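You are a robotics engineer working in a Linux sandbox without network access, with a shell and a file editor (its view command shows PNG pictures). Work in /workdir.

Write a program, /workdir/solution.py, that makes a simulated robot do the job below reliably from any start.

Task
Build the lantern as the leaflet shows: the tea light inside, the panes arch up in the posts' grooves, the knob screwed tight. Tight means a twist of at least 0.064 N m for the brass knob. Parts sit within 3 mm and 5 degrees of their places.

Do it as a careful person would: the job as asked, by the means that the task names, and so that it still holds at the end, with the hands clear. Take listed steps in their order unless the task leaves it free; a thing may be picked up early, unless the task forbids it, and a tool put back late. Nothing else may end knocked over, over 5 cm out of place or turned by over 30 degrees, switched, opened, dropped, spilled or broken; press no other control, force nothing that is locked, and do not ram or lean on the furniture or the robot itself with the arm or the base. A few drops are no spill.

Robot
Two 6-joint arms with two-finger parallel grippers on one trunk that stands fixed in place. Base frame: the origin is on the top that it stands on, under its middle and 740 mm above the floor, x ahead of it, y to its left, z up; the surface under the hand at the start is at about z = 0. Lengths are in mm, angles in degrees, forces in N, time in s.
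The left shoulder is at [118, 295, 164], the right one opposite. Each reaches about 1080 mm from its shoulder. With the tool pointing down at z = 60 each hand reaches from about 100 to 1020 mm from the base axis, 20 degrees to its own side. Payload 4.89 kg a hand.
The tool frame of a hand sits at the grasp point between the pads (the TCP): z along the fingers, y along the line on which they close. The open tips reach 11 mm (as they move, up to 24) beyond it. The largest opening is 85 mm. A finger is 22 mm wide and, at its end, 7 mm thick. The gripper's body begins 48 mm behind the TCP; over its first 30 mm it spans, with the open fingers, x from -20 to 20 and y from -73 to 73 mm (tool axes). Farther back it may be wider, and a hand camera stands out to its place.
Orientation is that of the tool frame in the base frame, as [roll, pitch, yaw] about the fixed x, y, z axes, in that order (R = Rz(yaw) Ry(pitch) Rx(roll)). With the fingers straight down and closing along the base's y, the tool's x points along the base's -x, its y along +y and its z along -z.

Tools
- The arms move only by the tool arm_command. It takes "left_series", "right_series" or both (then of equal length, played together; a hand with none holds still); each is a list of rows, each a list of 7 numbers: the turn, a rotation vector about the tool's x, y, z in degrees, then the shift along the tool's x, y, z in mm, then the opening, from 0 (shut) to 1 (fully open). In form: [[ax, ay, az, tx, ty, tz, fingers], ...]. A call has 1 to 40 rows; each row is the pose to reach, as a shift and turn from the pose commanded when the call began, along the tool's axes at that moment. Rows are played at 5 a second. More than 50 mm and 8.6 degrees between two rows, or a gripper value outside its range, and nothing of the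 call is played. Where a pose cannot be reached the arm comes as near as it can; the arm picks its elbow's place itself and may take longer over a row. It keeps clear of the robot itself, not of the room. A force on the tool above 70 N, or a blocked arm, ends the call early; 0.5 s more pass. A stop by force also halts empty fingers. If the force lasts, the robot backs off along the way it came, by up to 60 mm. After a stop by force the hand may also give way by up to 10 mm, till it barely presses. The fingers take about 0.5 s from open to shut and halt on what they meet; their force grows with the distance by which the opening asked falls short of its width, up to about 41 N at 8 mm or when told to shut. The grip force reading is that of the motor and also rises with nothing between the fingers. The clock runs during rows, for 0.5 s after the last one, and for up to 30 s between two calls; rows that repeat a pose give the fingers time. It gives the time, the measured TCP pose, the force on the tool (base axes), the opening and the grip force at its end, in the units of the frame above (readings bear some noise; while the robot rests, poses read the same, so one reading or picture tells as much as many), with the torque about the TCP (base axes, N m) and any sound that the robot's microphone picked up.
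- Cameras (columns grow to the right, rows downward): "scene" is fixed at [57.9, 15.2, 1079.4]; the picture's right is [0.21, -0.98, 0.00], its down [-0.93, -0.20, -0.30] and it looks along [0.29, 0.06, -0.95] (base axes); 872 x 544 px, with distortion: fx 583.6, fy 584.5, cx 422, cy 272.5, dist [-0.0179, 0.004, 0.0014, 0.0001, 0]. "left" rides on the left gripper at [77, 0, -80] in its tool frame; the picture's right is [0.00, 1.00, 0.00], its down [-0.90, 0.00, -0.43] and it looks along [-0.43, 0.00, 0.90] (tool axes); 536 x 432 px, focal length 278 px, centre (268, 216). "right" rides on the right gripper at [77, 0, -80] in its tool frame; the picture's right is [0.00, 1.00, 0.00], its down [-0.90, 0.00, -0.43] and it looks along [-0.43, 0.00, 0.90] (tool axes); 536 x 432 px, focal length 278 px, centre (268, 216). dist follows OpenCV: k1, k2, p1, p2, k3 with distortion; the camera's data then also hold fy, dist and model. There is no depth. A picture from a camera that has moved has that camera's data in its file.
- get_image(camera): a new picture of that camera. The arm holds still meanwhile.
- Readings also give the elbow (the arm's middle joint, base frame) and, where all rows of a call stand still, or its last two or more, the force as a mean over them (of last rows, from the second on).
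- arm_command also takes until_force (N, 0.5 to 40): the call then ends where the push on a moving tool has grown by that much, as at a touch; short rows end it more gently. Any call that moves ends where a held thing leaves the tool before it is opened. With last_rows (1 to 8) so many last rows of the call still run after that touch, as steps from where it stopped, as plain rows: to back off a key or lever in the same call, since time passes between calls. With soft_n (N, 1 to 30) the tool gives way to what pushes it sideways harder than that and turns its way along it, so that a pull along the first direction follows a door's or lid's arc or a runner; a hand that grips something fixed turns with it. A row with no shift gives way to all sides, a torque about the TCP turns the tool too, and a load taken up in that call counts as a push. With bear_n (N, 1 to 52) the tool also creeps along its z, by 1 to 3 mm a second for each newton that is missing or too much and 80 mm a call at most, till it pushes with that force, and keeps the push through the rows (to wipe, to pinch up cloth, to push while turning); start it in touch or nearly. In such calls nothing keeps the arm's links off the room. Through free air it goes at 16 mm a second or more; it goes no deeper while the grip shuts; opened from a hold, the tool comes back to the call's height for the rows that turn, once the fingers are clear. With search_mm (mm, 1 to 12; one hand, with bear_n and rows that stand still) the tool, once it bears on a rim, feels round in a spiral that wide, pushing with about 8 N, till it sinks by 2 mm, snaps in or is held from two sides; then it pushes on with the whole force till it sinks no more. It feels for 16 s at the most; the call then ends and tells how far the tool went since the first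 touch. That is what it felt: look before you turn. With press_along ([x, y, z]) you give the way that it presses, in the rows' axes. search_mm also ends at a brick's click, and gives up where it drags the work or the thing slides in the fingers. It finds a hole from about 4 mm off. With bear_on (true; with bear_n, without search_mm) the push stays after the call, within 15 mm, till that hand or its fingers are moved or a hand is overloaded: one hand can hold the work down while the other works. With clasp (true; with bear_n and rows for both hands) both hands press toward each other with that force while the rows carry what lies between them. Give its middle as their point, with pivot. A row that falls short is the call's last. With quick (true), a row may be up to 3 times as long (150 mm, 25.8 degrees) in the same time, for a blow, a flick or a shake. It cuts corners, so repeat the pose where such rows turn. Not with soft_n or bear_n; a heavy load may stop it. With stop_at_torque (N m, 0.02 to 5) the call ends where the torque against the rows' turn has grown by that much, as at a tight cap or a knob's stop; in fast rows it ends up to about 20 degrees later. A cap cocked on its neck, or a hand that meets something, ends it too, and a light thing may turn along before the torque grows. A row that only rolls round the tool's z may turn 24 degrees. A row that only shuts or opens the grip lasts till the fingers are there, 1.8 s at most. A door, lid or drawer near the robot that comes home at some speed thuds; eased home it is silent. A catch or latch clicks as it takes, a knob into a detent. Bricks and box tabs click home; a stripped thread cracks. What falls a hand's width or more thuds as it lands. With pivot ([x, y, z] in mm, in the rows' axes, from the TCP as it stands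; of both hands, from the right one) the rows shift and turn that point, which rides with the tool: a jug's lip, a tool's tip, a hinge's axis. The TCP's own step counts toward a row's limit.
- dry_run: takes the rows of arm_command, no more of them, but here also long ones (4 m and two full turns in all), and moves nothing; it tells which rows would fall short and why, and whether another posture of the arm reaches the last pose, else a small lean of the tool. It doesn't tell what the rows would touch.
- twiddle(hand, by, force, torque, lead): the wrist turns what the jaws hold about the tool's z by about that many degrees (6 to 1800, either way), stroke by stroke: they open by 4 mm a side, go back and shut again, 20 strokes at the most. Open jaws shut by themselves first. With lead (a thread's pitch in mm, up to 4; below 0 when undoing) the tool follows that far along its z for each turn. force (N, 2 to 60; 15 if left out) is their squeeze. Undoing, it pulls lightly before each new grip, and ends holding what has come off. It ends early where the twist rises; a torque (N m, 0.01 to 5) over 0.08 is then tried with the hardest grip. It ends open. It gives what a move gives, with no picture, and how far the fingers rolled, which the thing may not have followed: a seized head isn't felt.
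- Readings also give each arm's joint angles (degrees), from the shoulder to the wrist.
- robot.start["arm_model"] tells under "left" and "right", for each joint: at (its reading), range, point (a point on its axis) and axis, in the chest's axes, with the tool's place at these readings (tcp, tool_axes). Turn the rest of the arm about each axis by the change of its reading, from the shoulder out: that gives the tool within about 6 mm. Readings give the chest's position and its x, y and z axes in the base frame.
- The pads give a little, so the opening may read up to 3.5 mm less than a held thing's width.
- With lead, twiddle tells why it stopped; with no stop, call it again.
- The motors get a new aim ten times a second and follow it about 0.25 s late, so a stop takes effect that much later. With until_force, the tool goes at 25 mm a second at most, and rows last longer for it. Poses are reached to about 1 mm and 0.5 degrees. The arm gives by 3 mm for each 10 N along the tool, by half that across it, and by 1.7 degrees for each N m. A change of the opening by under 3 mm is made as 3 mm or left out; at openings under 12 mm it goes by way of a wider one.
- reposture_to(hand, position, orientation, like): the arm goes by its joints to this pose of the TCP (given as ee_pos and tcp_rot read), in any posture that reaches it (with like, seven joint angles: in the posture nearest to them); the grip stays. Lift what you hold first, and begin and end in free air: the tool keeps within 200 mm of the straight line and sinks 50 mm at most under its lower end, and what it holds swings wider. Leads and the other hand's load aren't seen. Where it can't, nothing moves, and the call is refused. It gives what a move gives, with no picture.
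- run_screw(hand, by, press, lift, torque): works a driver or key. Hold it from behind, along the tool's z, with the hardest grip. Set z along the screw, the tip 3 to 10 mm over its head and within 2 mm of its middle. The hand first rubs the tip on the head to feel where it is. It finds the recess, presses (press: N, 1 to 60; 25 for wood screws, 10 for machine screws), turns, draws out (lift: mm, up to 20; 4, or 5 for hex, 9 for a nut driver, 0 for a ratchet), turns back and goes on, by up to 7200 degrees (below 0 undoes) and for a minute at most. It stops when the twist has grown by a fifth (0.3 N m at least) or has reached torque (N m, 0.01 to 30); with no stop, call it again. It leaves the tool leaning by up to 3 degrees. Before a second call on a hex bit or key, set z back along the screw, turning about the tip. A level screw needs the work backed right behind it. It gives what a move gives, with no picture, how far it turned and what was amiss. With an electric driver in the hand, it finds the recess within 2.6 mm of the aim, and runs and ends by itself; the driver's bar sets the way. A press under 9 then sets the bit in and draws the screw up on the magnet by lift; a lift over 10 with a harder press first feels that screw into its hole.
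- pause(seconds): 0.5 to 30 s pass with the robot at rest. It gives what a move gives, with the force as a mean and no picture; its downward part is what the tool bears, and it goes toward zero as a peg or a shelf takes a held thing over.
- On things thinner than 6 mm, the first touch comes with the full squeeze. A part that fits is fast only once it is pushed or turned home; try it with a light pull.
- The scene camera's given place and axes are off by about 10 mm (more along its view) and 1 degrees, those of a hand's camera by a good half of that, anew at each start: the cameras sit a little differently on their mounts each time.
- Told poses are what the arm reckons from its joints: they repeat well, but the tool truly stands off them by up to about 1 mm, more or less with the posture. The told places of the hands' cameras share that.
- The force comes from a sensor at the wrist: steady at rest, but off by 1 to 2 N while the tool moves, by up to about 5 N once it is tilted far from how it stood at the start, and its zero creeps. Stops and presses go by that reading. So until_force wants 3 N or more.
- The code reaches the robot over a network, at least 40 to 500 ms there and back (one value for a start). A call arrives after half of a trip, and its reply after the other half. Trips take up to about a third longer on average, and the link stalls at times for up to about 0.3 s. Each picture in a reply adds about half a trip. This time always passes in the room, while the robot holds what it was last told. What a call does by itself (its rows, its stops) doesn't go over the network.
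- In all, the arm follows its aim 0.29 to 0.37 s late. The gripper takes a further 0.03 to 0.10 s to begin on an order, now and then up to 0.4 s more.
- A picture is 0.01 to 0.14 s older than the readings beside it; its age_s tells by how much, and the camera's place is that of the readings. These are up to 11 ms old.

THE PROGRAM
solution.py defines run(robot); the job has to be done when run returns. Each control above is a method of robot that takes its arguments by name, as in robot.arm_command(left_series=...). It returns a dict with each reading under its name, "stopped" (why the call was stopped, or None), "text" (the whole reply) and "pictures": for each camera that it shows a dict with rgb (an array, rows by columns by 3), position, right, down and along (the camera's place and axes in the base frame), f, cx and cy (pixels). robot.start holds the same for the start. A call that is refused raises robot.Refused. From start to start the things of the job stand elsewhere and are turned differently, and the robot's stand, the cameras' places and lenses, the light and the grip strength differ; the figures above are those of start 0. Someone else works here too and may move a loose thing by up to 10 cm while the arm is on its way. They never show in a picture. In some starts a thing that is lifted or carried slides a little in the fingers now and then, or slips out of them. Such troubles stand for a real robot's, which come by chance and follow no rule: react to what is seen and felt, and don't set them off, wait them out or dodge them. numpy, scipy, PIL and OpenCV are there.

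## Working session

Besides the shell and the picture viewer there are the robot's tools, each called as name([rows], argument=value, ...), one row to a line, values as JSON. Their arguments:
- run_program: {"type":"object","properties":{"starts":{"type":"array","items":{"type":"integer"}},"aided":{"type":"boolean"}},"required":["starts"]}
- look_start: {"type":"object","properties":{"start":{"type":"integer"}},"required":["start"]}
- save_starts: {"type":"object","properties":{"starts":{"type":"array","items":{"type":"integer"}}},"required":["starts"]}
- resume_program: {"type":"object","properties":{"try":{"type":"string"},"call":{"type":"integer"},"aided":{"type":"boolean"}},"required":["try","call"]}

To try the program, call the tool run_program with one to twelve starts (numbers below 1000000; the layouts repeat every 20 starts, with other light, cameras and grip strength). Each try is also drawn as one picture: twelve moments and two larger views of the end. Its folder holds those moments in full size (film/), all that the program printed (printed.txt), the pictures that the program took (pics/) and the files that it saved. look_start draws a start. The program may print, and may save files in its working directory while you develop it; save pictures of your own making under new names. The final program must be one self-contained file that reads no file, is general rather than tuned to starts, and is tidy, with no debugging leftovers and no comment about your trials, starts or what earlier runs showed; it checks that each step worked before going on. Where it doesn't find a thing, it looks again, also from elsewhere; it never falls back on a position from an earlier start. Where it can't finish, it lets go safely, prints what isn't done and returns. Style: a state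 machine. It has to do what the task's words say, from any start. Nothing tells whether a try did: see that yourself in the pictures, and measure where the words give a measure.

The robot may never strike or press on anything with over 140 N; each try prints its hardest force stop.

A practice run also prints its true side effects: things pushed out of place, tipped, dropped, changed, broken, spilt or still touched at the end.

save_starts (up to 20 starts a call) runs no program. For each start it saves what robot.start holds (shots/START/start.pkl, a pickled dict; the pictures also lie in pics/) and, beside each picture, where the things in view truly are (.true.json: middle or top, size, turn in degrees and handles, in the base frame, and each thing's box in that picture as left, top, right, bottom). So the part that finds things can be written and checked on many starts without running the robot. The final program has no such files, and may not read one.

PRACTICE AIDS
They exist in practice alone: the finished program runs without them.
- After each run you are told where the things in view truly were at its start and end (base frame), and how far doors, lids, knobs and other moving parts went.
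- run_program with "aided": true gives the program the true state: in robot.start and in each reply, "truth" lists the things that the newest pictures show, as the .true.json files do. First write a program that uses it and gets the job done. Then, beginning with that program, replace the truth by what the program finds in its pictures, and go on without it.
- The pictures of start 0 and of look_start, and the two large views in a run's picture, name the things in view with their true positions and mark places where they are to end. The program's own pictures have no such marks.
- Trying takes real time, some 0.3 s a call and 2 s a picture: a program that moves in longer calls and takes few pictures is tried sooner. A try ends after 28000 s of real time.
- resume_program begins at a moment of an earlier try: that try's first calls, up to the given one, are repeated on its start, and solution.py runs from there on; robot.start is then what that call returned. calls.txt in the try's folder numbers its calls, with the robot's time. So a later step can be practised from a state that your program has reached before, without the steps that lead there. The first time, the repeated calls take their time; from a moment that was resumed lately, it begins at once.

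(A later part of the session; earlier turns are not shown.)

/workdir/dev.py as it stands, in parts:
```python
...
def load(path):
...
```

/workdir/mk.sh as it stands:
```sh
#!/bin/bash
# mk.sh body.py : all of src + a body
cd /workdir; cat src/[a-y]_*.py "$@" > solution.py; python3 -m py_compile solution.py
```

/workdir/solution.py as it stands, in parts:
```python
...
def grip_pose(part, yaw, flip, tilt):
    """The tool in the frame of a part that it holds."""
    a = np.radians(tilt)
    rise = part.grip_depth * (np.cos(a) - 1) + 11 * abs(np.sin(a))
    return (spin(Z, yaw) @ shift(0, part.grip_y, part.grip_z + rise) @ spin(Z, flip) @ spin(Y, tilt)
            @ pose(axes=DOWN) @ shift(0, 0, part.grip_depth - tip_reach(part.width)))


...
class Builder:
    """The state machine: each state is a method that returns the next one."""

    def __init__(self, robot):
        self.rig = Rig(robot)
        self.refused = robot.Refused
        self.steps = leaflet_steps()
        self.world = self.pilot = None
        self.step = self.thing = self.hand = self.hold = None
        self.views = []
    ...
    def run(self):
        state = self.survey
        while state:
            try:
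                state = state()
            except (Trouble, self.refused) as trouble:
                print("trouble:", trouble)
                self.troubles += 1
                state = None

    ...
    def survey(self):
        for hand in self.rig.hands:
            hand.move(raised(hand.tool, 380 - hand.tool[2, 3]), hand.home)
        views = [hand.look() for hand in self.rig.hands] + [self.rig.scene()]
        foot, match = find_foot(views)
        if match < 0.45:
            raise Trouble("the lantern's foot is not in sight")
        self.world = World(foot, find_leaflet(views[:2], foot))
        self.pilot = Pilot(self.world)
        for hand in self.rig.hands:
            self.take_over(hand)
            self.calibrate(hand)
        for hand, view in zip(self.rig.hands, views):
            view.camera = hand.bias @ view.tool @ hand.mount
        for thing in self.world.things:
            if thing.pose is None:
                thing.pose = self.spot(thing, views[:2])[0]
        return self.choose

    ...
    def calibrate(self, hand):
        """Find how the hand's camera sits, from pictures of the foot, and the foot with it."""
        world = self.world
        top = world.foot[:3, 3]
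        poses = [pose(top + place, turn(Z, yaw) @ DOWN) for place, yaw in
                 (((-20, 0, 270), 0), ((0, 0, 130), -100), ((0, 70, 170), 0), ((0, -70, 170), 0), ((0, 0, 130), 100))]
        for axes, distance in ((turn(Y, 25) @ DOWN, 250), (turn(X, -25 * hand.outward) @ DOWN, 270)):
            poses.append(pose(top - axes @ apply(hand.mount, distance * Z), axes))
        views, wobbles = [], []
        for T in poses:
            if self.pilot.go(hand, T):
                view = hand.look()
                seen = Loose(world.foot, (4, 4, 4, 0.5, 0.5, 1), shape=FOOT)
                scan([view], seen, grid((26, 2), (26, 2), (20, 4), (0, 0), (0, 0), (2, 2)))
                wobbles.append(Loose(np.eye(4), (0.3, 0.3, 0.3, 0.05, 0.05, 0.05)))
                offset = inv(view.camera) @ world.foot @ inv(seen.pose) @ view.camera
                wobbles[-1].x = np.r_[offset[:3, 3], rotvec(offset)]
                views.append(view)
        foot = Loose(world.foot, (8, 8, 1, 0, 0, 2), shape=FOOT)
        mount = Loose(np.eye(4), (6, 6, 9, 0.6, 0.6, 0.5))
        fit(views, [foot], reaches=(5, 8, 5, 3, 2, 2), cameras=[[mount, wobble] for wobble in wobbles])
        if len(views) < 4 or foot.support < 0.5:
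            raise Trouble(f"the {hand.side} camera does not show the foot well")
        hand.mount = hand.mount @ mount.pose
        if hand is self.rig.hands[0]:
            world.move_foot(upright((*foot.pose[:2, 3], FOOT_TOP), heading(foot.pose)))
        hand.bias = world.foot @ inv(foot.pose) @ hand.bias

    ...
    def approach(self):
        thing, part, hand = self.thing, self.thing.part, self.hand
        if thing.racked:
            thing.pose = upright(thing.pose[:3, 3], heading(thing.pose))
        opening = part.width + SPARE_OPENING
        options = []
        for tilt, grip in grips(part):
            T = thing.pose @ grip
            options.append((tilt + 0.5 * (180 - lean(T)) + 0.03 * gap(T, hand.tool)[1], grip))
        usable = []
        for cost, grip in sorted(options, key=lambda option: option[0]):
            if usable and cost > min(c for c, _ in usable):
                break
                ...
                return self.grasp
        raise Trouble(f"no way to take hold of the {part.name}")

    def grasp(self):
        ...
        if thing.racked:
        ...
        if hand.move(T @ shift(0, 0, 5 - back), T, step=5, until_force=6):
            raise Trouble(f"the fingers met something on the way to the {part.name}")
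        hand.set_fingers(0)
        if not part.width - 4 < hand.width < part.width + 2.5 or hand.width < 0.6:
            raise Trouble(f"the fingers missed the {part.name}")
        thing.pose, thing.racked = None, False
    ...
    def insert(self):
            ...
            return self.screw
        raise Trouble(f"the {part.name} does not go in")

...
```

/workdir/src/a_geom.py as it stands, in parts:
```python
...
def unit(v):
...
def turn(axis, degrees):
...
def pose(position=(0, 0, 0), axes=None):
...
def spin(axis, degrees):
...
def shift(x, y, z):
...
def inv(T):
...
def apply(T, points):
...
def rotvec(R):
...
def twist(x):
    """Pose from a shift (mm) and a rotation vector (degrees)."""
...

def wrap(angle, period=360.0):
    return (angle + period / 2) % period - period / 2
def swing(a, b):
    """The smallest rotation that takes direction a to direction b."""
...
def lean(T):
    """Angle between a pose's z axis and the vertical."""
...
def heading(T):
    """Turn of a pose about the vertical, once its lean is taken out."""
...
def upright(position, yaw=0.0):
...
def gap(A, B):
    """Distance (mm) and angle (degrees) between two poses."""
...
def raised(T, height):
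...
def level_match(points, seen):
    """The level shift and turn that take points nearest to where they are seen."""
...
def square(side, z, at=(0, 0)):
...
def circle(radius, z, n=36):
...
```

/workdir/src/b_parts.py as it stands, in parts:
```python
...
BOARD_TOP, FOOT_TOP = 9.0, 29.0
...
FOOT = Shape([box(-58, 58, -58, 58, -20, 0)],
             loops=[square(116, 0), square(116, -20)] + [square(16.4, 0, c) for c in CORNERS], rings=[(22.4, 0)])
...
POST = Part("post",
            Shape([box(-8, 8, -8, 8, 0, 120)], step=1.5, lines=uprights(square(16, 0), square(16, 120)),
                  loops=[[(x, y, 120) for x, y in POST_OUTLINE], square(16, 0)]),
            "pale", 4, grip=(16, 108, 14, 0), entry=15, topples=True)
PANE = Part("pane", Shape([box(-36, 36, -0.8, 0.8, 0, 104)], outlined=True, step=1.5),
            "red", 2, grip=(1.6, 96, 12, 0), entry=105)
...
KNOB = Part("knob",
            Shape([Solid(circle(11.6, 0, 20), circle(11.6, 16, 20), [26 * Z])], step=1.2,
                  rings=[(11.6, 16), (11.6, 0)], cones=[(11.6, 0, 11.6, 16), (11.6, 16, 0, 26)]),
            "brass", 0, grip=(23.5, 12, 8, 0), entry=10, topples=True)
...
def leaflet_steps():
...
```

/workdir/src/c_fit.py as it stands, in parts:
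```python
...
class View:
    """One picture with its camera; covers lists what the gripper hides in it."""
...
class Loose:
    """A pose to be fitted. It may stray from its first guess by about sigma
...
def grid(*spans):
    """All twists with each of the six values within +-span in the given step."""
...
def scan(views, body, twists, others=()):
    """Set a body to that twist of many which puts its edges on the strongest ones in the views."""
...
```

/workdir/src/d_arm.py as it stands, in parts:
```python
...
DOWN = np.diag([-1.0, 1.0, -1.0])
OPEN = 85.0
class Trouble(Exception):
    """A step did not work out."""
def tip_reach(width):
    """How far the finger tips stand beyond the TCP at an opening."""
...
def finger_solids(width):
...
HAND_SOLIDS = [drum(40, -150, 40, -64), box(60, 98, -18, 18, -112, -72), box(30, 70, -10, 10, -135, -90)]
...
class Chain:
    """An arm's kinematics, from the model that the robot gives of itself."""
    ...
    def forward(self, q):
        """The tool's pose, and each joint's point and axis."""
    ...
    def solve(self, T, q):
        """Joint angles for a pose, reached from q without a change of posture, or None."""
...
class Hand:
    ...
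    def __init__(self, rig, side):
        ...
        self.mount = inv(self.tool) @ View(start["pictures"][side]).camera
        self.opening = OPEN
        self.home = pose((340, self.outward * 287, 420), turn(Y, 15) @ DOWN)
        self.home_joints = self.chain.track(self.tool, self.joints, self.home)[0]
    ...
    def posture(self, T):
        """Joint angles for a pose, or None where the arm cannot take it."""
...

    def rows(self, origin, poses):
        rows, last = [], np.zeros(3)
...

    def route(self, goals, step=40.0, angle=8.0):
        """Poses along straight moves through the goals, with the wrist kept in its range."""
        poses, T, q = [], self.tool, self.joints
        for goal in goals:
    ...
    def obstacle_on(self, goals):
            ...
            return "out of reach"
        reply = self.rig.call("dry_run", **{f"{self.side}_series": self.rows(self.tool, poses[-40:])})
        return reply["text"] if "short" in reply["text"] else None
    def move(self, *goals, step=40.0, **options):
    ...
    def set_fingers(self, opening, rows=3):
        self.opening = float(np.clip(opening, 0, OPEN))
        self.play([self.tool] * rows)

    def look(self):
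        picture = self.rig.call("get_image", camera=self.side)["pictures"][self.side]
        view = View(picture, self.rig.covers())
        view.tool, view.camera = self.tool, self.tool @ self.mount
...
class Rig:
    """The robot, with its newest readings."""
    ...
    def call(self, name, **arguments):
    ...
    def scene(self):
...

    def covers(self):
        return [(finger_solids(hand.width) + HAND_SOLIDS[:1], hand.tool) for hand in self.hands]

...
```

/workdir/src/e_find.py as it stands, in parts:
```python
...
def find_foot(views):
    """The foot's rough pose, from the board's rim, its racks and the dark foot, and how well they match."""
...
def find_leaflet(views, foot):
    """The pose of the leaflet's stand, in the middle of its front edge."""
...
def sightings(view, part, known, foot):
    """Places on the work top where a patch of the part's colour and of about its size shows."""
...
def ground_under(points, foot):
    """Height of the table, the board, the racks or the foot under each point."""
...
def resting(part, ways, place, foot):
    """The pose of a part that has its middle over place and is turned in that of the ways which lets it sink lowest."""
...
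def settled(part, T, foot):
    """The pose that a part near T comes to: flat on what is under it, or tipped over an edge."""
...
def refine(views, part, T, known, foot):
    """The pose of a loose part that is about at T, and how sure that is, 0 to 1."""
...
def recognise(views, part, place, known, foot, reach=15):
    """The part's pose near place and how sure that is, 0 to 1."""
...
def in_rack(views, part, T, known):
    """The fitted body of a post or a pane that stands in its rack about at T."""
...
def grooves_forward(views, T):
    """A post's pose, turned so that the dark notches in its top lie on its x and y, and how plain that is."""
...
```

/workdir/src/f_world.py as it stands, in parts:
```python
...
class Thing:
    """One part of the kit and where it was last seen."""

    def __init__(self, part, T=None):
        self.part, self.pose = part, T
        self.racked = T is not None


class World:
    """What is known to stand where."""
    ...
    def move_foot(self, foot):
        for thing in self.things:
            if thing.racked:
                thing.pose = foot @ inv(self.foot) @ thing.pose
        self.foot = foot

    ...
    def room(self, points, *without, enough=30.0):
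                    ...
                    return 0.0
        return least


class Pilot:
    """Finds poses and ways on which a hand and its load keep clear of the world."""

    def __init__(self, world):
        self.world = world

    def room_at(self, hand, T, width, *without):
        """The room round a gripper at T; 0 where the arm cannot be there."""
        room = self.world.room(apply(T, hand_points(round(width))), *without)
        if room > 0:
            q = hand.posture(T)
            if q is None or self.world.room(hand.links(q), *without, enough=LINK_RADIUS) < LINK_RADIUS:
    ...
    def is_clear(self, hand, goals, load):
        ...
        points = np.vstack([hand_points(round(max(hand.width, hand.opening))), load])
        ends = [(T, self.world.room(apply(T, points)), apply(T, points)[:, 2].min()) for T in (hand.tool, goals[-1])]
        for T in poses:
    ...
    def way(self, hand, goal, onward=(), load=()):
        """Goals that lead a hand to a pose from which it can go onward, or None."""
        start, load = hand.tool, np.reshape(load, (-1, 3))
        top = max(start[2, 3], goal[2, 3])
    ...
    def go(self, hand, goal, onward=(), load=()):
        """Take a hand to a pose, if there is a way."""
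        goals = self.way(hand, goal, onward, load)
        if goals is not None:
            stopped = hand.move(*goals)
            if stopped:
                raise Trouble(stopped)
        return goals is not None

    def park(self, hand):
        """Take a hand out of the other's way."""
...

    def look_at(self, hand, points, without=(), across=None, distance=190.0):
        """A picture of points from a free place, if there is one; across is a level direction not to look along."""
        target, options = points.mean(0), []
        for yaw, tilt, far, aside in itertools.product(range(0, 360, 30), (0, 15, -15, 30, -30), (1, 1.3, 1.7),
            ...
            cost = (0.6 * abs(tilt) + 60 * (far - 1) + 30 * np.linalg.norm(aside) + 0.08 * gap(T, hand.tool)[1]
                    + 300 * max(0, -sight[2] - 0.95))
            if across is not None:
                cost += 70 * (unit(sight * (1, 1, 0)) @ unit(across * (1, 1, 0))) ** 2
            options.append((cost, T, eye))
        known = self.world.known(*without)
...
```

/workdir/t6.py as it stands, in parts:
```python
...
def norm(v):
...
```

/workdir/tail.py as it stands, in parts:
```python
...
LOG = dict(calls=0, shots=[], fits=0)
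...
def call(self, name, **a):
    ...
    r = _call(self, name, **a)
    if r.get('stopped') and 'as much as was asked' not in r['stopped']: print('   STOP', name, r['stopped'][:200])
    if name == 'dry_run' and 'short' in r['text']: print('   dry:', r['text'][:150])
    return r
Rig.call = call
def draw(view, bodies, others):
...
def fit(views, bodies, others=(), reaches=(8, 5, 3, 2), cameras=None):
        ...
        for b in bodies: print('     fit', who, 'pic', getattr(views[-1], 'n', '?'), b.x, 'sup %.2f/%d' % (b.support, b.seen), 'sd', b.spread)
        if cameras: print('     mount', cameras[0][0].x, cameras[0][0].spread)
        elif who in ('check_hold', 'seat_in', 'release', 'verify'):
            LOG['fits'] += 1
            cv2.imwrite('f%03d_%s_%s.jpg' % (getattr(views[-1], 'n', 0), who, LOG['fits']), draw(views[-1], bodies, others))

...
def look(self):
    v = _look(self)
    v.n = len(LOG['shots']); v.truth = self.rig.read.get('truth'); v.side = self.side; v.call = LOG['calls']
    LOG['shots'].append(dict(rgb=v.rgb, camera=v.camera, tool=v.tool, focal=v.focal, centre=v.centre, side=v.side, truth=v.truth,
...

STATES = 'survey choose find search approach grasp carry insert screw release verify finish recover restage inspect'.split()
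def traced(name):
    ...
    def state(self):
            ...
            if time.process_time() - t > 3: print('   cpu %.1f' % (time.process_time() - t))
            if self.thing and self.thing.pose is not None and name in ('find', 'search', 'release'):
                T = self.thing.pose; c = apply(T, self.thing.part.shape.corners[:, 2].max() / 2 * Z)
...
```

```bash
cd /workdir; cat > t9.py <<'EOF'
from dev import *
log,d=pickle.load(open(sorted(glob.glob('runs/*/log.pkl'))[-1],'rb'))
c=Chain(d['arm_model']['left'],pose(d['chest position'],np.array(d['chest axes']).T))
def dq(A,B,q):
    now,points,axes=c.forward(q); J=np.c_[np.cross(axes,now[:3,3]-points),axes].T
    return np.degrees(np.linalg.solve(J,np.r_[B[:3,3]-A[:3,3],np.radians(rotvec(B@inv(A)))]))
E={}
for tag,C,ps,T,q in log:
    e=np.r_[T[:3,3]-ps[-1][:3,3],rotvec(T@inv(ps[-1]))]
    E.setdefault(tag,[]).append(np.r_[e,dq(ps[-1],T,q),dq(C,ps[-1],q)])
for t,e in E.items():
    e=np.array(e); print(t,'mean',e[:,:12].mean(0),'\n     sd',e[:,:12].std(0))
e=np.array(E['plain'])
for j in range(6): print(j,np.corrcoef(np.sign(e[:,12+j]),e[:,6+j])[0,1].round(2),np.polyfit(np.sign(e[:,12+j]),e[:,6+j],1).round(3), np.corrcoef(e[1:,6+j],e[:-1,6+j])[0,1].round(2))
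print(np.array(E['still'])[:,:6]); print(np.array(E['down'])[:,:6])
EOF
python3 t9.py
```

```text
far mean [-0.75 -0.05 -0.6   0.05  0.2   0.2   0.02  0.04 -0.   -0.16 -0.07  0.22] 
     sd [0.05 0.25 0.2  0.05 0.   0.2  0.04 0.05 0.09 0.06 0.04 0.16]
plain mean [ 0.1   0.06 -0.1   0.02 -0.03  0.04  0.    0.    0.02  0.04  0.03  0.05] 
     sd [0.24 0.28 0.32 0.15 0.13 0.14 0.09 0.08 0.11 0.17 0.15 0.13]
still mean [ 0.24  0.15 -0.43 -0.08 -0.23  0.15 -0.   -0.07  0.21  0.38  0.06  0.15] 
     sd [0.04 0.   0.   0.   0.   0.   0.   0.   0.   0.   0.   0.  ]
dither mean [-0.1   0.13 -0.2  -0.06  0.06 -0.06 -0.05 -0.02  0.04  0.01 -0.08 -0.1 ] 
     sd [0.23 0.25 0.26 0.21 0.15 0.15 0.13 0.08 0.12 0.17 0.23 0.18]
up mean [-0.06 -0.12 -0.05  0.02 -0.03  0.1   0.03  0.01  0.    0.03  0.03  0.13] 
     sd [0.33 0.35 0.2  0.06 0.09 0.   0.05 0.08 0.09 0.11 0.06 0.05]
down mean [-0.06 -0.04  0.11  0.03  0.03  0.1   0.01  0.01 -0.04 -0.07  0.01  0.11] 
     sd [0.14 0.22 0.36 0.05 0.05 0.   0.03 0.05 0.09 0.11 0.01 0.03]
0 0.23 [0.02 0.01] -0.23
1 0.08 [0.01 0.01] -0.11
2 -0.52 [-0.06  0.02] -0.13
3 -0.36 [-0.06  0.04] -0.02
4 -0.24 [-0.04  0.03] -0.19
5 -0.13 [-0.02  0.05] -0.09
[[ 0.21  0.15 -0.43 -0.08 -0.23  0.15]
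 [ 0.31  0.15 -0.43 -0.08 -0.23  0.15]
 [ 0.21  0.15 -0.43 -0.08 -0.23  0.15]
 [ 0.21  0.15 -0.43 -0.08 -0.23  0.15]]
[[-0.1 -0.2  0.4  0.1  0.1  0.1]
 [ 0.  -0.1  0.1  0.1  0.1  0.1]
 [ 0.2 -0.2  0.4  0.1  0.1  0.1]
 [-0.3 -0.3  0.1  0.   0.   0.1]
 [-0.3 -0.3  0.6 -0.  -0.   0.1]
 [ 0.   0.   0.  -0.  -0.   0.1]
 [ 0.   0.  -0.7 -0.  -0.   0.1]
 [ 0.   0.1  0.4 -0.  -0.   0.1]
 [ 0.   0.4  0.1 -0.  -0.   0.1]
 [-0.1  0.2 -0.3 -0.  -0.   0.1]]
```

```bash
cd /workdir; python3 - <<'EOF'
p='/workdir/src/d_arm.py'; s=open(p).read()
i=s.index('    def rows(self, origin'); j=s.index('    def route(')
s=s[:i]+'''    def rows(self, poses):
        rows, last = [], np.zeros(3)
        for T in poses:
            S = inv(self.aim) @ T
            turned = rotvec(S)
            last = min(turned, turned - 360 * unit(turned), key=lambda v: np.linalg.norm(v - last))
            rows.append([float(v) for v in (*last, *S[:3, 3], self.opening / OPEN)])
        return {f"{self.side}_series": rows}

    def play(self, poses, **options):
        """Go through the poses; tells whether the touch that the options ask for ended the move."""
        while poses:
            n = 1
            while n < min(len(poses), 40) and gap(self.aim, poses[n])[1] < 160:
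                n += 1
            stopped = self.rig.call("arm_command", **self.rows(poses[:n]), **options)["stopped"]
            if stopped and "as was asked" in stopped:
                way = unit(poses[n - 1][:3, 3] - self.aim[:3, 3])
                row = min(poses[:n], key=lambda T: sum(gap(T, self.tool)))
                self.aim = pose(way * ((self.tool - row)[:3, 3] @ way)) @ row
                return True
            self.aim, poses = poses[n - 1], poses[n:]
            if stopped or gap(self.aim, self.tool)[0] > 8:
                self.aim = self.tool
                raise Trouble(stopped or f"the {self.side} arm fell short")
            self.aim = self.aim @ twist(0.1 * untwist(inv(self.aim) @ self.tool))
        return False

'''+s[j:]
s=s.replace("poses, T, q = [], self.tool, self.joints","poses, T, q = [], self.aim, self.joints")
s=s.replace('''**{f"{self.side}_series": self.rows(self.tool, poses[-40:])})''','''**self.rows(poses[-40:]))''')
s=s.replace("self.play([self.tool] * rows)","self.play([self.aim] * rows)")
s=s.replace("        self.opening = OPEN\n","        self.aim, self.opening = self.tool, OPEN\n")
s=s.replace("return [(finger_solids(hand.width) + HAND_SOLIDS[:1], hand.tool) for hand in self.hands]",
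 "return [(finger_solids(hand.width) + HAND_SOLIDS[:1 if hand is looking else None], hand.tool) for hand in self.hands]").replace("def covers(self):","def covers(self, looking=None):").replace("View(picture, self.rig.covers())","View(picture, self.rig.covers(self))")
open(p,'w').write(s)

p='/workdir/src/a_geom.py'; s=open(p).read()
s=s.replace('''def wrap(''','''def untwist(T):
    return np.r_[T[:3, 3], rotvec(T)]


def wrap(''')
open(p,'w').write(s)

p='/workdir/src/f_world.py'; s=open(p).read()
s=s.replace('''        if goals is not None:
            stopped = hand.move(*goals)
            if stopped:
                raise Trouble(stopped)
''','''        if goals is not None:
            hand.move(*goals)
''')
s=s.replace("start, load = hand.tool, np","start, load = hand.aim, np").replace("for T in (hand.tool, goals[-1])]","for T in (hand.aim, goals[-1])]")
s=s.replace('''    def look_at(self, hand, points, without=(), across=None, distance=190.0):
        """A picture of points from a free place, if there is one; across is a level direction not to look along."""
''','''    def look_at(self, hand, points, without=(), dislike=lambda sight, T: 0, distance=190.0):
        """A picture of points from a free place, if there is one; dislike rates a line of sight and its tool pose."""
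''')
s=s.replace('''                    + 300 * max(0, -sight[2] - 0.95))
            if across is not None:
                cost += 70 * (unit(sight * (1, 1, 0)) @ unit(across * (1, 1, 0))) ** 2
''','''                    + 300 * max(0, -sight[2] - 0.95) + dislike(sight, T))
''')
s=s.replace('''class Pilot:''','''def not_along(direction):
    """Rates lines of sight by how nearly they run along a level direction."""
    return lambda sight, T: 70 * (unit(sight[:2]) @ unit(direction[:2])) ** 2


class Pilot:''')
s=s.replace('''        self.racked = T is not None
''','''        self.stand = T
''')
s=s.replace('''            if thing.racked:
                thing.pose = foot @ inv(self.foot) @ thing.pose
''','''            if thing.stand is not None:
                thing.pose = thing.stand = foot @ inv(self.foot) @ thing.stand
''')
s=s.replace('''    """One part of the kit and where it was last seen."""''','''    """One part of the kit, where it was last seen, and its stand in a rack as long as it may be there."""''')
s=s.replace('''        return least


''','''        return least

    def free_spots(self, thing, radius):
        """Level places with nothing within radius."""
        disc = np.vstack([circle(r, 0, 24) for r in np.linspace(2, radius, 6)])
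        for x, y in itertools.product(range(-210, 111, 20), range(-300, 301, 20)):
            place = apply(self.foot, (x, y, 0)) * (1, 1, 0)
            ground = ground_under(place + disc, self.foot)
            if np.ptp(ground[:96]) == 0 and ground.max() <= BOARD_TOP:
                if self.room(place + disc + (ground.max() + 3) * Z, thing, enough=3) > 2.9:
                    yield place + ground[0] * Z


''',1)
open(p,'w').write(s)
EOF
cat > src/g_build.py <<'EOF'

# ------------------------------------------------------------------ the job

SURE = 0.6
SPARE_OPENING = 18.0
TWIST = 0.1


def grip_pose(part, yaw, flip, tilt, back):
    """The tool in the frame of a part that it holds."""
    return (spin(Z, yaw) @ shift(0, part.grip_y, part.grip_z) @ spin(Z, flip) @ spin(Y, tilt)
            @ pose(axes=DOWN) @ shift(0, 0, part.grip_depth - back - tip_reach(part.width)))


def grips(part):
    """Ways of holding a part, each with its tilt to the part's axis and how far it is drawn back."""
    yaws = np.arange(0, 360, 360 / part.turns if part.turns else 15)
    tilts = [0, 8, 16, 24, 32] + [45, 55, 70, 90] * part.topples
    return [(abs(tilt), back, grip_pose(part, yaw, flip, tilt, back))
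            for yaw in yaws for flip in ((0, 180) if part.grip_y else (0,))
            for tilt in {*tilts, *(-t for t in tilts)} for back in np.arange(0, min(abs(tilt) / 4, part.grip_depth + 3) + 1, 2.5)]


def straight_way(seat, entry):
    """A part's poses on the way into its seat, closely spaced where it may touch."""
    heights = np.r_[entry + np.arange(2, -3, -1.0), np.arange(entry - 3, 3, -4.0), np.arange(2, -8, -1.0)]
    return [raised(seat, height) for height in heights]


def corner_first_way(seat, entry, side):
    """A pane's poses into its grooves: one corner enters and eases its post aside, then the other follows."""
    def at(x, depth, tilt):
        return seat @ shift(side * x, 0, entry - depth) @ spin(Y, side * tilt) @ shift(-side * 36, 0, 0)
    marks = np.array([(34.3, -3, 4), (34.3, 2.7, 4), (37, 3, 4), (37, 3.5, 0), (36, 8, 0)])
    steps = [np.linspace(a, b, n + 1)[:-1] for a, b, n in zip(marks, marks[1:], (6, 2, 5, 2))]
    return [at(*mark) for mark in np.vstack(steps)] + straight_way(seat, entry - 7)[5:]


class Builder:
    """The state machine: each state is a method that returns the next one."""

    def __init__(self, robot):
        self.rig = Rig(robot)
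        self.refused = robot.Refused
        self.steps = leaflet_steps()
        self.world = self.pilot = None
        self.step = self.thing = self.hand = None
        self.grip = None                  # the planned tool pose in the part's frame
        self.hold = None                  # the held part's pose in the tool's frame
        self.views = []
        self.troubles = 0

    def run(self):
        state = self.survey
        while state:
            try:
                state = state()
            except (Trouble, self.refused) as trouble:
                print("trouble:", trouble)
                self.troubles += 1
                state = self.recover if self.troubles < 6 else None

    # ---- getting to know the place

    def survey(self):
        for hand in self.rig.hands:
            hand.move(raised(hand.aim, 380 - hand.aim[2, 3]), hand.home)
        views = [hand.look() for hand in self.rig.hands] + [self.rig.scene()]
        foot, match = find_foot(views)
        if match < 0.45:
            raise Trouble("the lantern's foot is not in sight")
        self.world = World(foot, find_leaflet(views[:2], foot))
        self.pilot = Pilot(self.world)
        for hand in self.rig.hands:
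            self.take_over(hand)
            self.calibrate(hand)
        for hand, view in zip(self.rig.hands, views):
            view.camera = hand.bias @ view.tool @ hand.mount
        for thing in self.world.things:
            if thing.pose is None:
                thing.pose = self.spot(thing, views[:2])
        return self.choose

    def take_over(self, hand):
        self.pilot.park(self.rig.other(hand))
        self.hand = hand

    def calibrate(self, hand):
        """Find how the hand's camera sits, from pictures of the foot, and the foot with it."""
        world = self.world
        top = world.foot[:3, 3]
        poses = [pose(top + place, turn(Z, yaw) @ DOWN) for place, yaw in
                 (((-20, 0, 270), 0), ((0, 0, 130), -100), ((0, 70, 170), 0), ((0, -70, 170), 0), ((0, 0, 130), 100))]
        for axes, distance in ((turn(Y, 25) @ DOWN, 250), (turn(X, -25 * hand.outward) @ DOWN, 270)):
            poses.append(pose(top - axes @ apply(hand.mount, distance * Z), axes))
        views, wobbles = [], []
        for T in poses:
            if self.pilot.go(hand, T):
                view = hand.look()
                seen = Loose(world.foot, (4, 4, 4, 0.5, 0.5, 1), shape=FOOT)
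                scan([view], seen, grid((26, 2), (26, 2), (20, 4), (0, 0), (0, 0), (2, 2)))
                wobbles.append(Loose(np.eye(4), (0.3, 0.3, 0.3, 0.05, 0.05, 0.05)))
                wobbles[-1].x = untwist(inv(view.camera) @ world.foot @ inv(seen.pose) @ view.camera)
                views.append(view)
        foot = Loose(world.foot, (8, 8, 1, 0, 0, 2), shape=FOOT)
        mount = Loose(np.eye(4), (6, 6, 9, 0.6, 0.6, 0.5))
        fit(views, [foot], reaches=(5, 8, 5, 3, 2, 2), cameras=[[mount, wobble] for wobble in wobbles])
        if len(views) < 4 or foot.support < 0.5:
            raise Trouble(f"the {hand.side} camera does not show the foot well")
        hand.mount = hand.mount @ mount.pose
        if hand is self.rig.hands[0]:
            world.move_foot(upright((*foot.pose[:2, 3], FOOT_TOP), heading(foot.pose)))
        correction = world.foot @ inv(foot.pose)
        hand.bias, hand.aim = correction @ hand.bias, correction @ hand.aim

    # ---- finding the next part

    def choose(self):
        self.troubles = 0
        self.step = next((step for step in self.steps if step.thing is None), None)
        if self.step is None:
            return self.finish
        built = [step.thing for step in self.steps]
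        self.thing = next(t for t in self.world.things if t.part is self.step.part and t not in built)
        return self.find

    def spot(self, thing, views):
        """The likeliest pose of a loose thing in any of the views, or None."""
        known, foot = self.world.known(thing), self.world.foot
        found = [recognise([view], thing.part, place, known, foot)
                 for view in views for place in sightings(view, thing.part, known, foot)[:3]]
        T, sure = max(found, key=lambda f: f[1], default=(None, 0.0))
        return T if sure > SURE else None

    def look_near(self, points, without, **options):
        """A picture of points by the nearer hand, or else by the other."""
        for hand in sorted(self.rig.hands, key=lambda hand: -hand.outward * points[:, 1].mean()):
            self.take_over(hand)
            hand.opening = OPEN
            view = self.pilot.look_at(hand, points, without, **options)
            if view:
                return view
        raise Trouble(f"no hand can look for the {self.thing.part.name}")

    def find(self):
        thing, part = self.thing, self.thing.part
        if thing.stand is not None:
            return self.find_in_rack
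        if thing.pose is None:
            return self.search
        first = self.look_near(apply(thing.pose, part.points[::12]), [thing])
        self.views = [first]
        thing.pose = self.spot(thing, self.views)
        if thing.pose is None:
            return self.search
        second = self.pilot.look_at(self.hand, apply(thing.pose, part.points[::12]), [thing],
                                    not_along(thing.pose[:3, 3] - first.camera[:3, 3]))
        if second:
            self.views.append(second)
            T, sure = recognise(self.views, part, apply(thing.pose, part.middle), self.world.known(thing), self.world.foot, 6)
            if sure < SURE:
                raise Trouble(f"the {part.name} is not where it was")
            thing.pose = T
        return self.approach

    def find_in_rack(self):
        thing, part = self.thing, self.thing.part
        points = apply(thing.stand, part.points[::12])
        options = {"dislike": not_along(thing.stand[:3, 0])} if part is PANE else {}
        self.views = [self.look_near(points[points[:, 2] > 40], [thing], **options)]
        body = in_rack(self.views, part, thing.stand, self.world.known(thing))
        thing.pose = upright(body.pose[:3, 3], heading(body.pose))
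        if body.support < 0.55:
            thing.stand = None
            return self.find
        if part is POST:
            thing.pose = grooves_forward(self.views, body.pose)[0] @ inv(body.pose) @ thing.pose
            thing.pose = upright(body.pose[:3, 3], heading(grooves_forward(self.views, body.pose)[0]))
        return self.approach

    def search(self):
        thing = self.thing
        for hand in self.rig.hands:
            hand.opening = OPEN
            self.pilot.go(hand, hand.home)
        thing.pose = self.spot(thing, [hand.look() for hand in self.rig.hands])
        for place in ((-120, 230), (60, 230), (0, 0), (-160, 0), (-120, -230), (60, -230)):
            if thing.pose is None:
                view = self.look_near(apply(self.world.foot, square(120, 0, place)), self.world.things, distance=280)
                thing.pose = self.spot(thing, [view])
        if thing.pose is None:
            raise Trouble(f"the {thing.part.name} is not in sight")
        return self.find

    # ---- taking hold

    def seats(self, hold):
        """Turns about its seat with which the part, held so, can be seated, the best first."""
        hand, part, options = self.hand, self.step.part, []
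        if 180 - lean(hold) > (3 if part is KNOB else 20):
            return []
        for yaw in [0] if part is POST else np.arange(0, 360, 360 / part.turns if part.turns else 30):
            T = self.world.foot @ self.step.seat @ spin(Z, yaw) @ inv(hold)
            room = self.pilot.room_at(hand, T, part.width + 12, self.thing)
            if room > 1.5:
                options.append((abs(hand.posture(T)[-1]) / 10 - min(room, 10), yaw))
        return [yaw for _, yaw in sorted(options)]

    def rests(self, hold, standing):
        """Poses in which the part, held so, can be put down, standing or lying, and taken again to more avail."""
        hand, part = self.hand, self.thing.part
        handy = apply(self.world.foot, (-40, 110 * hand.outward, 0))
        spots = sorted(self.world.free_spots(self.thing, (part.radius if standing else part.size / 2) * 1.3 + 22),
                       key=lambda place: np.linalg.norm(place - handy))
        for place, yaw in itertools.product(spots[:16:3], range(0, 360, 45)):
            axes = turn(Z, yaw) if standing else turn(Z, yaw) @ swing(hold[2, :3], -Z)
            T = resting(part, axes[None], place, self.world.foot)
            T = T if standing else settled(part, T, self.world.foot)
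            again = [g for tilt, _, g in grips(part) if tilt == (0 if standing else 45) and lean(T @ g) > 130]
            if (self.pilot.room_at(hand, T @ inv(hold), part.width + SPARE_OPENING, self.thing) > 1.5
                    and any(self.pilot.room_at(hand, T @ g, part.width + SPARE_OPENING, self.thing) > 2 for g in again[:10])):
                yield T

    def approach(self):
        thing, part, hand = self.thing, self.thing.part, self.hand
        opening = hand.opening = part.width + SPARE_OPENING
        lying = lean(thing.pose) > 55
        options = []
        for tilt, back, grip in grips(part):
            T = thing.pose @ grip
            if lean(T) > 120 and abs(T[2, 1]) < (0.14 if lying else 0.5):
                options.append((tilt + 2 * back + 0.5 * (180 - lean(T)) + 0.03 * gap(T, hand.aim)[1], tilt, grip))
        usable, outlets = [], {}
        for cost, tilt, grip in sorted(options, key=lambda option: option[0]):
            if len(usable) > 3 and cost > min(c for c, _ in usable):
                break
            T = thing.pose @ grip
            room = self.pilot.room_at(hand, T, opening, thing)
            if room < 2 or self.pilot.room_at(hand, T @ shift(0, 0, -25), opening) < 2:
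                continue
            if self.seats(inv(grip)):
                usable.append((cost + 3 * max(0, 8 - room), grip))
            elif part is not PANE:
                way = round(inv(grip)[0, 2], 2), tilt
                if way not in outlets:
                    outlets[way] = (30 if tilt < 60 and next(self.rests(inv(grip), True), None) is not None else 90 if lying else None)
                if outlets[way]:
                    usable.append((cost + 3 * max(0, 8 - room) + outlets[way], grip))
        for _, grip in sorted(usable, key=lambda option: option[0])[:8]:
            T = thing.pose @ grip
            back = tip_reach(opening) + 18 - apply(inv(grip), part.shape.corners)[:, 2].min()
            if self.pilot.go(hand, T @ shift(0, 0, -min(back, 70)), [T]):
                self.grip = grip
                return self.grasp
        raise Trouble(f"no way to take hold of the {part.name}")

    def grasp(self):
        thing, part, hand = self.thing, self.thing.part, self.hand
        known = self.world.known(thing)
        self.views.append(hand.look())
        if thing.stand is not None:
            T = in_rack(self.views, part, thing.pose, known).pose
            thing.pose = upright(T[:3, 3], heading(T))
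        else:
            T, sure = refine(self.views, part, thing.pose, known, self.world.foot)
            if sure < SURE:
                raise Trouble(f"the {part.name} is not where it was")
            thing.pose = T if part.turns else pose(T[:3, 3], swing(thing.pose[:3, 2], T[:3, 2]) @ thing.pose[:3, :3])
        T = thing.pose @ self.grip
        if hand.move(T @ shift(0, 0, 5 - gap(hand.aim, T)[0]), T, step=4, until_force=6):
            raise Trouble(f"the fingers met something on the way to the {part.name}")
        hand.set_fingers(0)
        if not self.is_holding():
            raise Trouble(f"the fingers missed the {part.name}")
        self.hold = inv(hand.tool) @ thing.pose
        self.hold[1, 3] = inv(self.grip)[1, 3]
        thing.pose = None
        hand.move(raised(T, 25), step=5)
        return self.carry

    def is_holding(self):
        width = self.thing.part.width
        return max(width - 4, 0.8) < self.hand.width < width + 2.5

    def check_hold(self, views):
        """See how the part sits in the fingers; it may have slid and turned between the pads."""
        part, tool, known = self.thing.part, views[0].tool, self.world.known()
        if not self.is_holding():
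            raise Trouble(f"the {part.name} has left the fingers")
        bodies = [Loose(tool @ self.hold, sigma, tool @ shift(0, 0, 12), part.shape)
                  for sigma in ((1, 0.3, 0.7, 0.3, 1, 0.3), (8, 0.3, 8, 0.3, 8, 0.3))]
        scan(views, bodies[1], grid((8, 1), (0, 0), (12, 1), (0, 0), (12, 1), (0, 0)), known)
        for body in bodies:
            fit(views, [body], known, reaches=(3, 2, 2))
        still, slid = bodies
        self.hold = inv(tool) @ (slid if slid.support > still.support + 0.04 else still).pose

    # ---- seating

    def carry(self):
        hand, part = self.hand, self.thing.part
        if part is not PANE:
            self.check_hold([hand.look()])
        for yaw in self.seats(self.hold):
            seat = self.world.foot @ self.step.seat @ spin(Z, yaw)
            over = raised(seat, part.entry + 25) @ inv(self.hold)
            if self.pilot.go(hand, over, [seat @ inv(self.hold)], apply(self.hold, part.points)):
                self.hold = self.hold @ spin(Z, -yaw)
                return self.insert
        return self.put_down

    def put_down(self):
        hand, thing, part = self.hand, self.thing, self.thing.part
        for T in itertools.islice(itertools.chain(self.rests(self.hold, True), self.rests(self.hold, False)), 12):
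            if self.pilot.go(hand, raised(T, 25) @ inv(self.hold), [T @ inv(self.hold)], apply(self.hold, part.points)):
                break
        else:
            raise Trouble(f"no place to put the {part.name} down")
        self.check_hold([hand.look()])
        hand.move(raised(T, 8) @ inv(self.hold), step=8)
        hand.move(raised(T, -8) @ inv(self.hold), step=1, until_force=3)
        thing.stand = None
        self.let_go(SPARE_OPENING)
        return self.find

    def let_go(self, spare):
        hand, part = self.hand, self.thing.part
        self.thing.pose, self.hold = hand.tool @ self.hold, None
        hand.set_fingers(part.width + spare)
        hand.move(hand.aim @ shift(0, 0, -55), step=10)

    def watch(self):
        """Set the other hand so that its camera sees the held pane and the posts from the side."""
        seat, other = self.world.foot @ self.step.seat, self.rig.other(self.hand)

        def dislike(sight, T):
            apart = np.linalg.norm((T - self.world.foot)[:2, 3])
            return 200 * (1 - abs(sight @ seat[:3, 1])) + 200 * max(0, sight[1] * other.outward + 0.3) + 5 * max(0, 190 - apart)

        other.opening = OPEN
        points = apply(raised(seat, 120), PANE.points[::12])
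        if not self.pilot.look_at(other, points, self.world.things, dislike, distance=300):
            raise Trouble("the other hand cannot watch the pane")

    def seat_in(self, views):
        """Where the step's seat is, by pictures of the foot and of the parts that carry it; later views are trued to the first."""
        world, step = self.world, self.step
        load = [] if self.hold is None else [(self.thing.part.shape.solids, views[0].tool @ self.hold)]
        foot = Loose(world.foot, (1, 1, 0.7, 0.1, 0.1, 0.2), shape=FOOT)
        wobbles = [Loose(np.eye(4), (1, 1, 1, 0.15, 0.15, 0.15)) for _ in views[1:]]
        fit(views, [foot], world.known()[1:] + load, (4, 3, 2, 2), [[]] + [[wobble] for wobble in wobbles])
        for view, wobble in zip(views[1:], wobbles):
            view.camera = view.camera @ wobble.pose
        if not step.carriers:
            return foot.pose @ step.seat
        things = [carrier.thing for carrier in step.carriers]
        bodies = [Loose(foot.pose @ carrier.seat, (0.7, 0.7, 0.4, 0.4, 0.4, 0.8), shape=carrier.part.shape)
                  for carrier in step.carriers]
        fit(views, bodies, world.known(*things) + load, reaches=(4, 3, 2, 2))
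        top = square(16, things[0].part.hull[0].high[2])
        planned, seen = (np.vstack([apply(T, top) for T in poses])
                         for poses in zip(*[(body.guess, body.pose) for body in bodies]))
        return level_match(planned, seen) @ foot.pose @ step.seat

    def align(self):
        """Look at the held part and at its seat, which is returned."""
        views = [self.hand.look()] + ([self.rig.other(self.hand).look()] if self.step.part is PANE else [])
        seat = self.seat_in(views)
        self.check_hold(views)
        return seat

    def insert(self):
        hand, part = self.hand, self.thing.part
        if part is PANE:
            self.watch()
        hand.move(raised(self.align(), part.entry + 7) @ inv(self.hold), step=8)
        for k, offset in enumerate([(0, 0), (0, 0.6), (0, -0.6), (0, 0), (0.8, 0), (-0.8, 0), (0, 0), (0.7, 0.7), (-0.7, -0.7),
                                    (0, 0), (0.7, -0.7), (-0.7, 0.7)]):
            if offset == (0, 0):
                seat = self.align()
            aim = pose((seat @ inv(self.hold))[:3, :3] @ (*offset, 0)) @ seat
            way = corner_first_way(aim, part.entry, (-1) ** (k // 3)) if part is PANE else straight_way(aim, part.entry)
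            hand.move(raised(way[0], 2) @ inv(self.hold), step=4)
            hand.play([T @ inv(self.hold) for T in way], until_force=4)
            above = (hand.tool @ self.hold - seat)[2, 3]
            print("insert", part.name, offset, "above", round(above, 2), hand.force)
            if part is KNOB:
                return self.screw
            if above < part.entry - 4.5 - 6 * (part is PANE):
                return self.release
            hand.move(raised(hand.aim, part.entry + 7 - above), step=5)
        raise Trouble(f"the {part.name} does not go in")

    def screw(self):
        hand = self.hand
        for _ in range(3):
            reply = self.rig.call("twiddle", hand=hand.side, by=1800, torque=TWIST, lead=1.0)
            print(reply["text"])
        hand.aim = hand.tool
        return self.release

    def release(self):
        self.let_go(12)
        return self.verify

    def verify(self):
        thing, part = self.thing, self.thing.part
        thing.pose = None
        views = [self.hand.look()] + ([self.rig.other(self.hand).look()] if part is PANE else [])
        body = Loose(self.seat_in(views), (1.5, 1.5, 2, 1, 1, 1.5), shape=part.shape)
        fit(views, [body], self.world.known(), reaches=(5, 3, 2, 2))
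        print("seated", part.name, body.x, body.support)
        thing.pose, thing.stand, self.step.thing = self.world.foot @ self.step.seat, None, thing
        return self.choose

    # ---- trouble, and the end

    def recover(self):
        hand, thing = self.hand, self.thing
        if self.hold is not None and self.is_holding():
            hand.move(raised(hand.aim, 25), step=5)
            return self.carry
        if self.hold is not None:
            thing.pose = settled(thing.part, hand.tool @ self.hold, self.world.foot)
            self.hold = None
        hand.set_fingers(max(hand.width, thing.part.width + SPARE_OPENING))
        hand.move(hand.aim @ shift(0, 0, -30), step=10)
        return self.find

    def finish(self):
        for hand in self.rig.hands:
            self.pilot.park(hand)


def run(robot):
    Builder(robot).run()
EOF
python3 - <<'EOF'
p='/workdir/src/g_build.py'; s=open(p).read()
s=s.replace("            thing.pose = grooves_forward(self.views, body.pose)[0] @ inv(body.pose) @ thing.pose\n","")
open(p,'w').write(s)
p='/workdir/tail.py'; s=open(p).read()
s=s.replace("'survey choose find search approach grasp carry insert screw release verify finish recover restage inspect'","'survey choose find find_in_rack search approach grasp carry put_down insert screw release verify finish recover inspect'")
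s=s.replace("if cameras: print('     mount'","if who == 'calibrate': print('     mount'")
s=s.replace("cv2.imwrite('f%03d_%s_%s.jpg' % (getattr(views[-1], 'n', 0), who, LOG['fits']), draw(views[-1], bodies, others))","for v in views: cv2.imwrite('f%03d_%s_%s.jpg' % (getattr(v, 'n', 0), who, LOG['fits']), draw(v, bodies, others))")
s=s.replace("name in ('find', 'search', 'release')","name in ('find', 'find_in_rack', 'search', 'release', 'put_down')")
s=s.replace('''    v.n = len(LOG['shots']);''','''    b = LOG.get('b')
    if b and b.hold is not None and self is b.hand and self.rig.read.get('truth'):
        T = self.tool @ b.hold; c = apply(T, b.thing.part.shape.corners[:, 2].max() / 2 * Z)
        for t in sorted([t for t in self.rig.read['truth'] if b.thing.part.name in t['name']], key=lambda t: np.linalg.norm(t['centre'] - c))[:1]:
            print('     true-held', self.tool[:3, :3].T @ (t['centre'] - c), 'tilt', t['tilt'], 'vs %.1f' % lean(T), 'w', self.width)
    v.n = len(LOG['shots']);''')
s=s.replace("        b.run()\n","        LOG['b'] = b\n        b.run()\n")
s=s.replace("if r.get('stopped') and 'as much as was asked' not in r['stopped']: print('   STOP', name, r['stopped'][:200])","""if r.get('stopped') and 'as much as was asked' not in r['stopped']:
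        b = LOG.get('b'); print('   STOP', name, r['stopped'][:200], b.hand.tool[:3, 3] if b and b.hand else '', [l for l in r['text'].split('\\n') if 'sound' in l])""")
open(p,'w').write(s)
EOF
./mk.sh tail.py
```

```text
(no output)
```

run_program(starts=[2], aided=true)

```text
start 2: the program ran to its end; ended at 513 s after 321 calls; force stops 0; side effects: none; picture: runs/011_start2/film.png
truly, at the start (base frame, mm): brass candle holder middle [282.0, 286.0, 19.0], turned -133.0 degrees; battery tea light middle [219.0, -27.0, 32.0], turned -49.0 degrees; grooved post middle [375.0, 255.0, 69.0], turned -90.0 degrees; grooved post middle [445.0, 255.0, 69.0], turned 0.0 degrees; grooved post middle [375.0, 185.0, 69.0], turned 0.0 degrees; grooved post middle [445.0, 185.0, 69.0], turned -180.0 degrees; stamped acetate pane middle [448.0, -160.0, 61.0], turned -90.0 degrees; stamped acetate pane middle [378.0, -160.0, 61.0], turned -90.0 degrees; stamped acetate pane middle [448.0, -270.0, 61.0], turned -90.0 degrees; stamped acetate pane middle [378.0, -270.0, 61.0], turned -90.0 degrees; square lantern frame middle [295.0, -140.0, 16.0], turned -90.0 degrees; lantern roof middle [292.0, -272.0, 38.0], turned -90.0 degrees; brass knob middle [236.0, 139.0, 22.0], turned -168.0 degrees; lantern leaflet middle [638.0, -56.0, 133.0], turned -89.0 degrees; lantern foot middle [385.0, 5.0, 19.0], turned -90.0 degrees; lantern board middle [375.0, 5.0, 14.0], turned -90.0 degrees
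truly, at the end (base frame, mm): brass candle holder middle [385.0, 5.0, 32.0], turned -133.0 degrees; battery tea light middle [385.0, 5.0, 52.0], turned -137.0 degrees; grooved post middle [425.0, -35.0, 74.0], turned -90.0 degrees; grooved post middle [345.0, 45.0, 74.0], turned 89.0 degrees; grooved post middle [345.0, -34.0, 74.0], turned -180.0 degrees; grooved post middle [425.0, 45.0, 74.0], turned 0.0 degrees; stamped acetate pane middle [345.0, 6.0, 81.0], turned 90.0 degrees; stamped acetate pane middle [386.0, 45.0, 81.0], turned 0.0 degrees; stamped acetate pane middle [448.0, -270.0, 61.0], turned -90.0 degrees; stamped acetate pane middle [366.0, -70.0, 60.0], turned -166.0 degrees; square lantern frame middle [295.0, -140.0, 16.0], turned -90.0 degrees; lantern roof middle [292.0, -272.0, 38.0], turned -90.0 degrees; brass knob middle [236.0, 139.0, 22.0], turned -168.0 degrees
  fit seat_in pic 79 [ 0.4   0.41 -0.46  0.15 -0.09 -0.23] sup 0.81/353 sd [0.17 0.24 0.3  0.13 0.09 0.32]
     fit verify pic 79 [-0.01  0.2  -1.   -0.17  0.5   0.49] sup 0.99/83 sd [1.5  1.16 0.19 0.64 0.53 0.18]
seated pane [-0.01  0.2  -1.   -0.17  0.5   0.49] 0.9879518072289156
[choose] call 285 t=453 pane right
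[find] call 285 t=453 pane right
   at [ 381.01 -269.92   61.  ] lean 0.0 yaw 90.2 [([378.0, -270.0, 61.0], 2, -90.0)]
[find_in_rack] call 285 t=453 pane right
     fit in_rack pic 80 [ 0.2  -0.88 -0.35 -2.11 -0.05 -0.28] sup 0.93/164 sd [0.12 0.24 0.22 0.18 0.09 0.15]
   at [ 381.88 -269.72   60.65] lean 0.0 yaw 89.9 [([378.0, -270.0, 61.0], 2, -90.0)]
[approach] call 290 t=462 pane right
[grasp] call 292 t=467 pane right
     fit in_rack pic 81 [ 0.04  0.5   0.46 -2.   -0.14  0.05] sup 0.95/327 sd [0.15 0.09 0.1  0.06 0.11 0.05]
[carry] call 296 t=474 pane right
   STOP arm_command stopped in row 18 (right hand): the held thing left the tool; the commanded pose is now the measured one [384.18 -35.06 284.69] []
trouble: stopped in row 18 (right hand): the held thing left the tool; the commanded pose is now the measured one
[recover] call 298 t=479 pane right
[find] call 300 t=482 pane right
   at [384.18 -34.97  64.47] lean 25.3 yaw 0.6 [([366.0, -70.0, 60.0], 39, -166.0)]
[find_in_rack] call 300 t=482 pane right
     fit in_rack pic 82 [ 1.72  0.98  0.12  1.96 -0.22 -0.03] sup 0.38/164 sd [0.22 0.57 0.38 0.38 0.25 0.26]
   at [ 380.02 -268.21   61.12] lean 0.0 yaw 90.2 [([448.0, -270.0, 61.0], 2, -90.0)]
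[find] call 303 t=485 pane right
   at [ 380.02 -268.21   61.12] lean 0.0 yaw 90.2 [([448.0, -270.0, 61.0], 2, -90.0)]
trouble: no hand can look for the pane
[recover] call 305 t=489 pane left
[find] call 307 t=493 pane left
   at [ 380.02 -268.21   61.12] lean 0.0 yaw 90.2 [([448.0, -270.0, 61.0], 2, -90.0)]
trouble: no hand can look for the pane
[recover] call 309 t=494 pane left
[find] call 311 t=499 pane left
   at [ 380.02 -268.21   61.12] lean 0.0 yaw 90.2 [([448.0, -270.0, 61.0], 2, -90.0)]
trouble: no hand can look for the pane
[recover] call 313 t=500 pane left
[find] call 315 t=505 pane left
   at [ 380.02 -268.21   61.12] lean 0.0 yaw 90.2 [([448.0, -270.0, 61.0], 2, -90.0)]
trouble: no hand can look for the pane
[recover] call 317 t=507 pane left
[find] call 319 t=512 pane left
   at [ 380.02 -268.21   61.12] lean 0.0 yaw 90.2 [([448.0, -270.0, 61.0], 2, -90.0)]
trouble: no hand can look for the pane
calls 321 pictures 83 cpu 61
```

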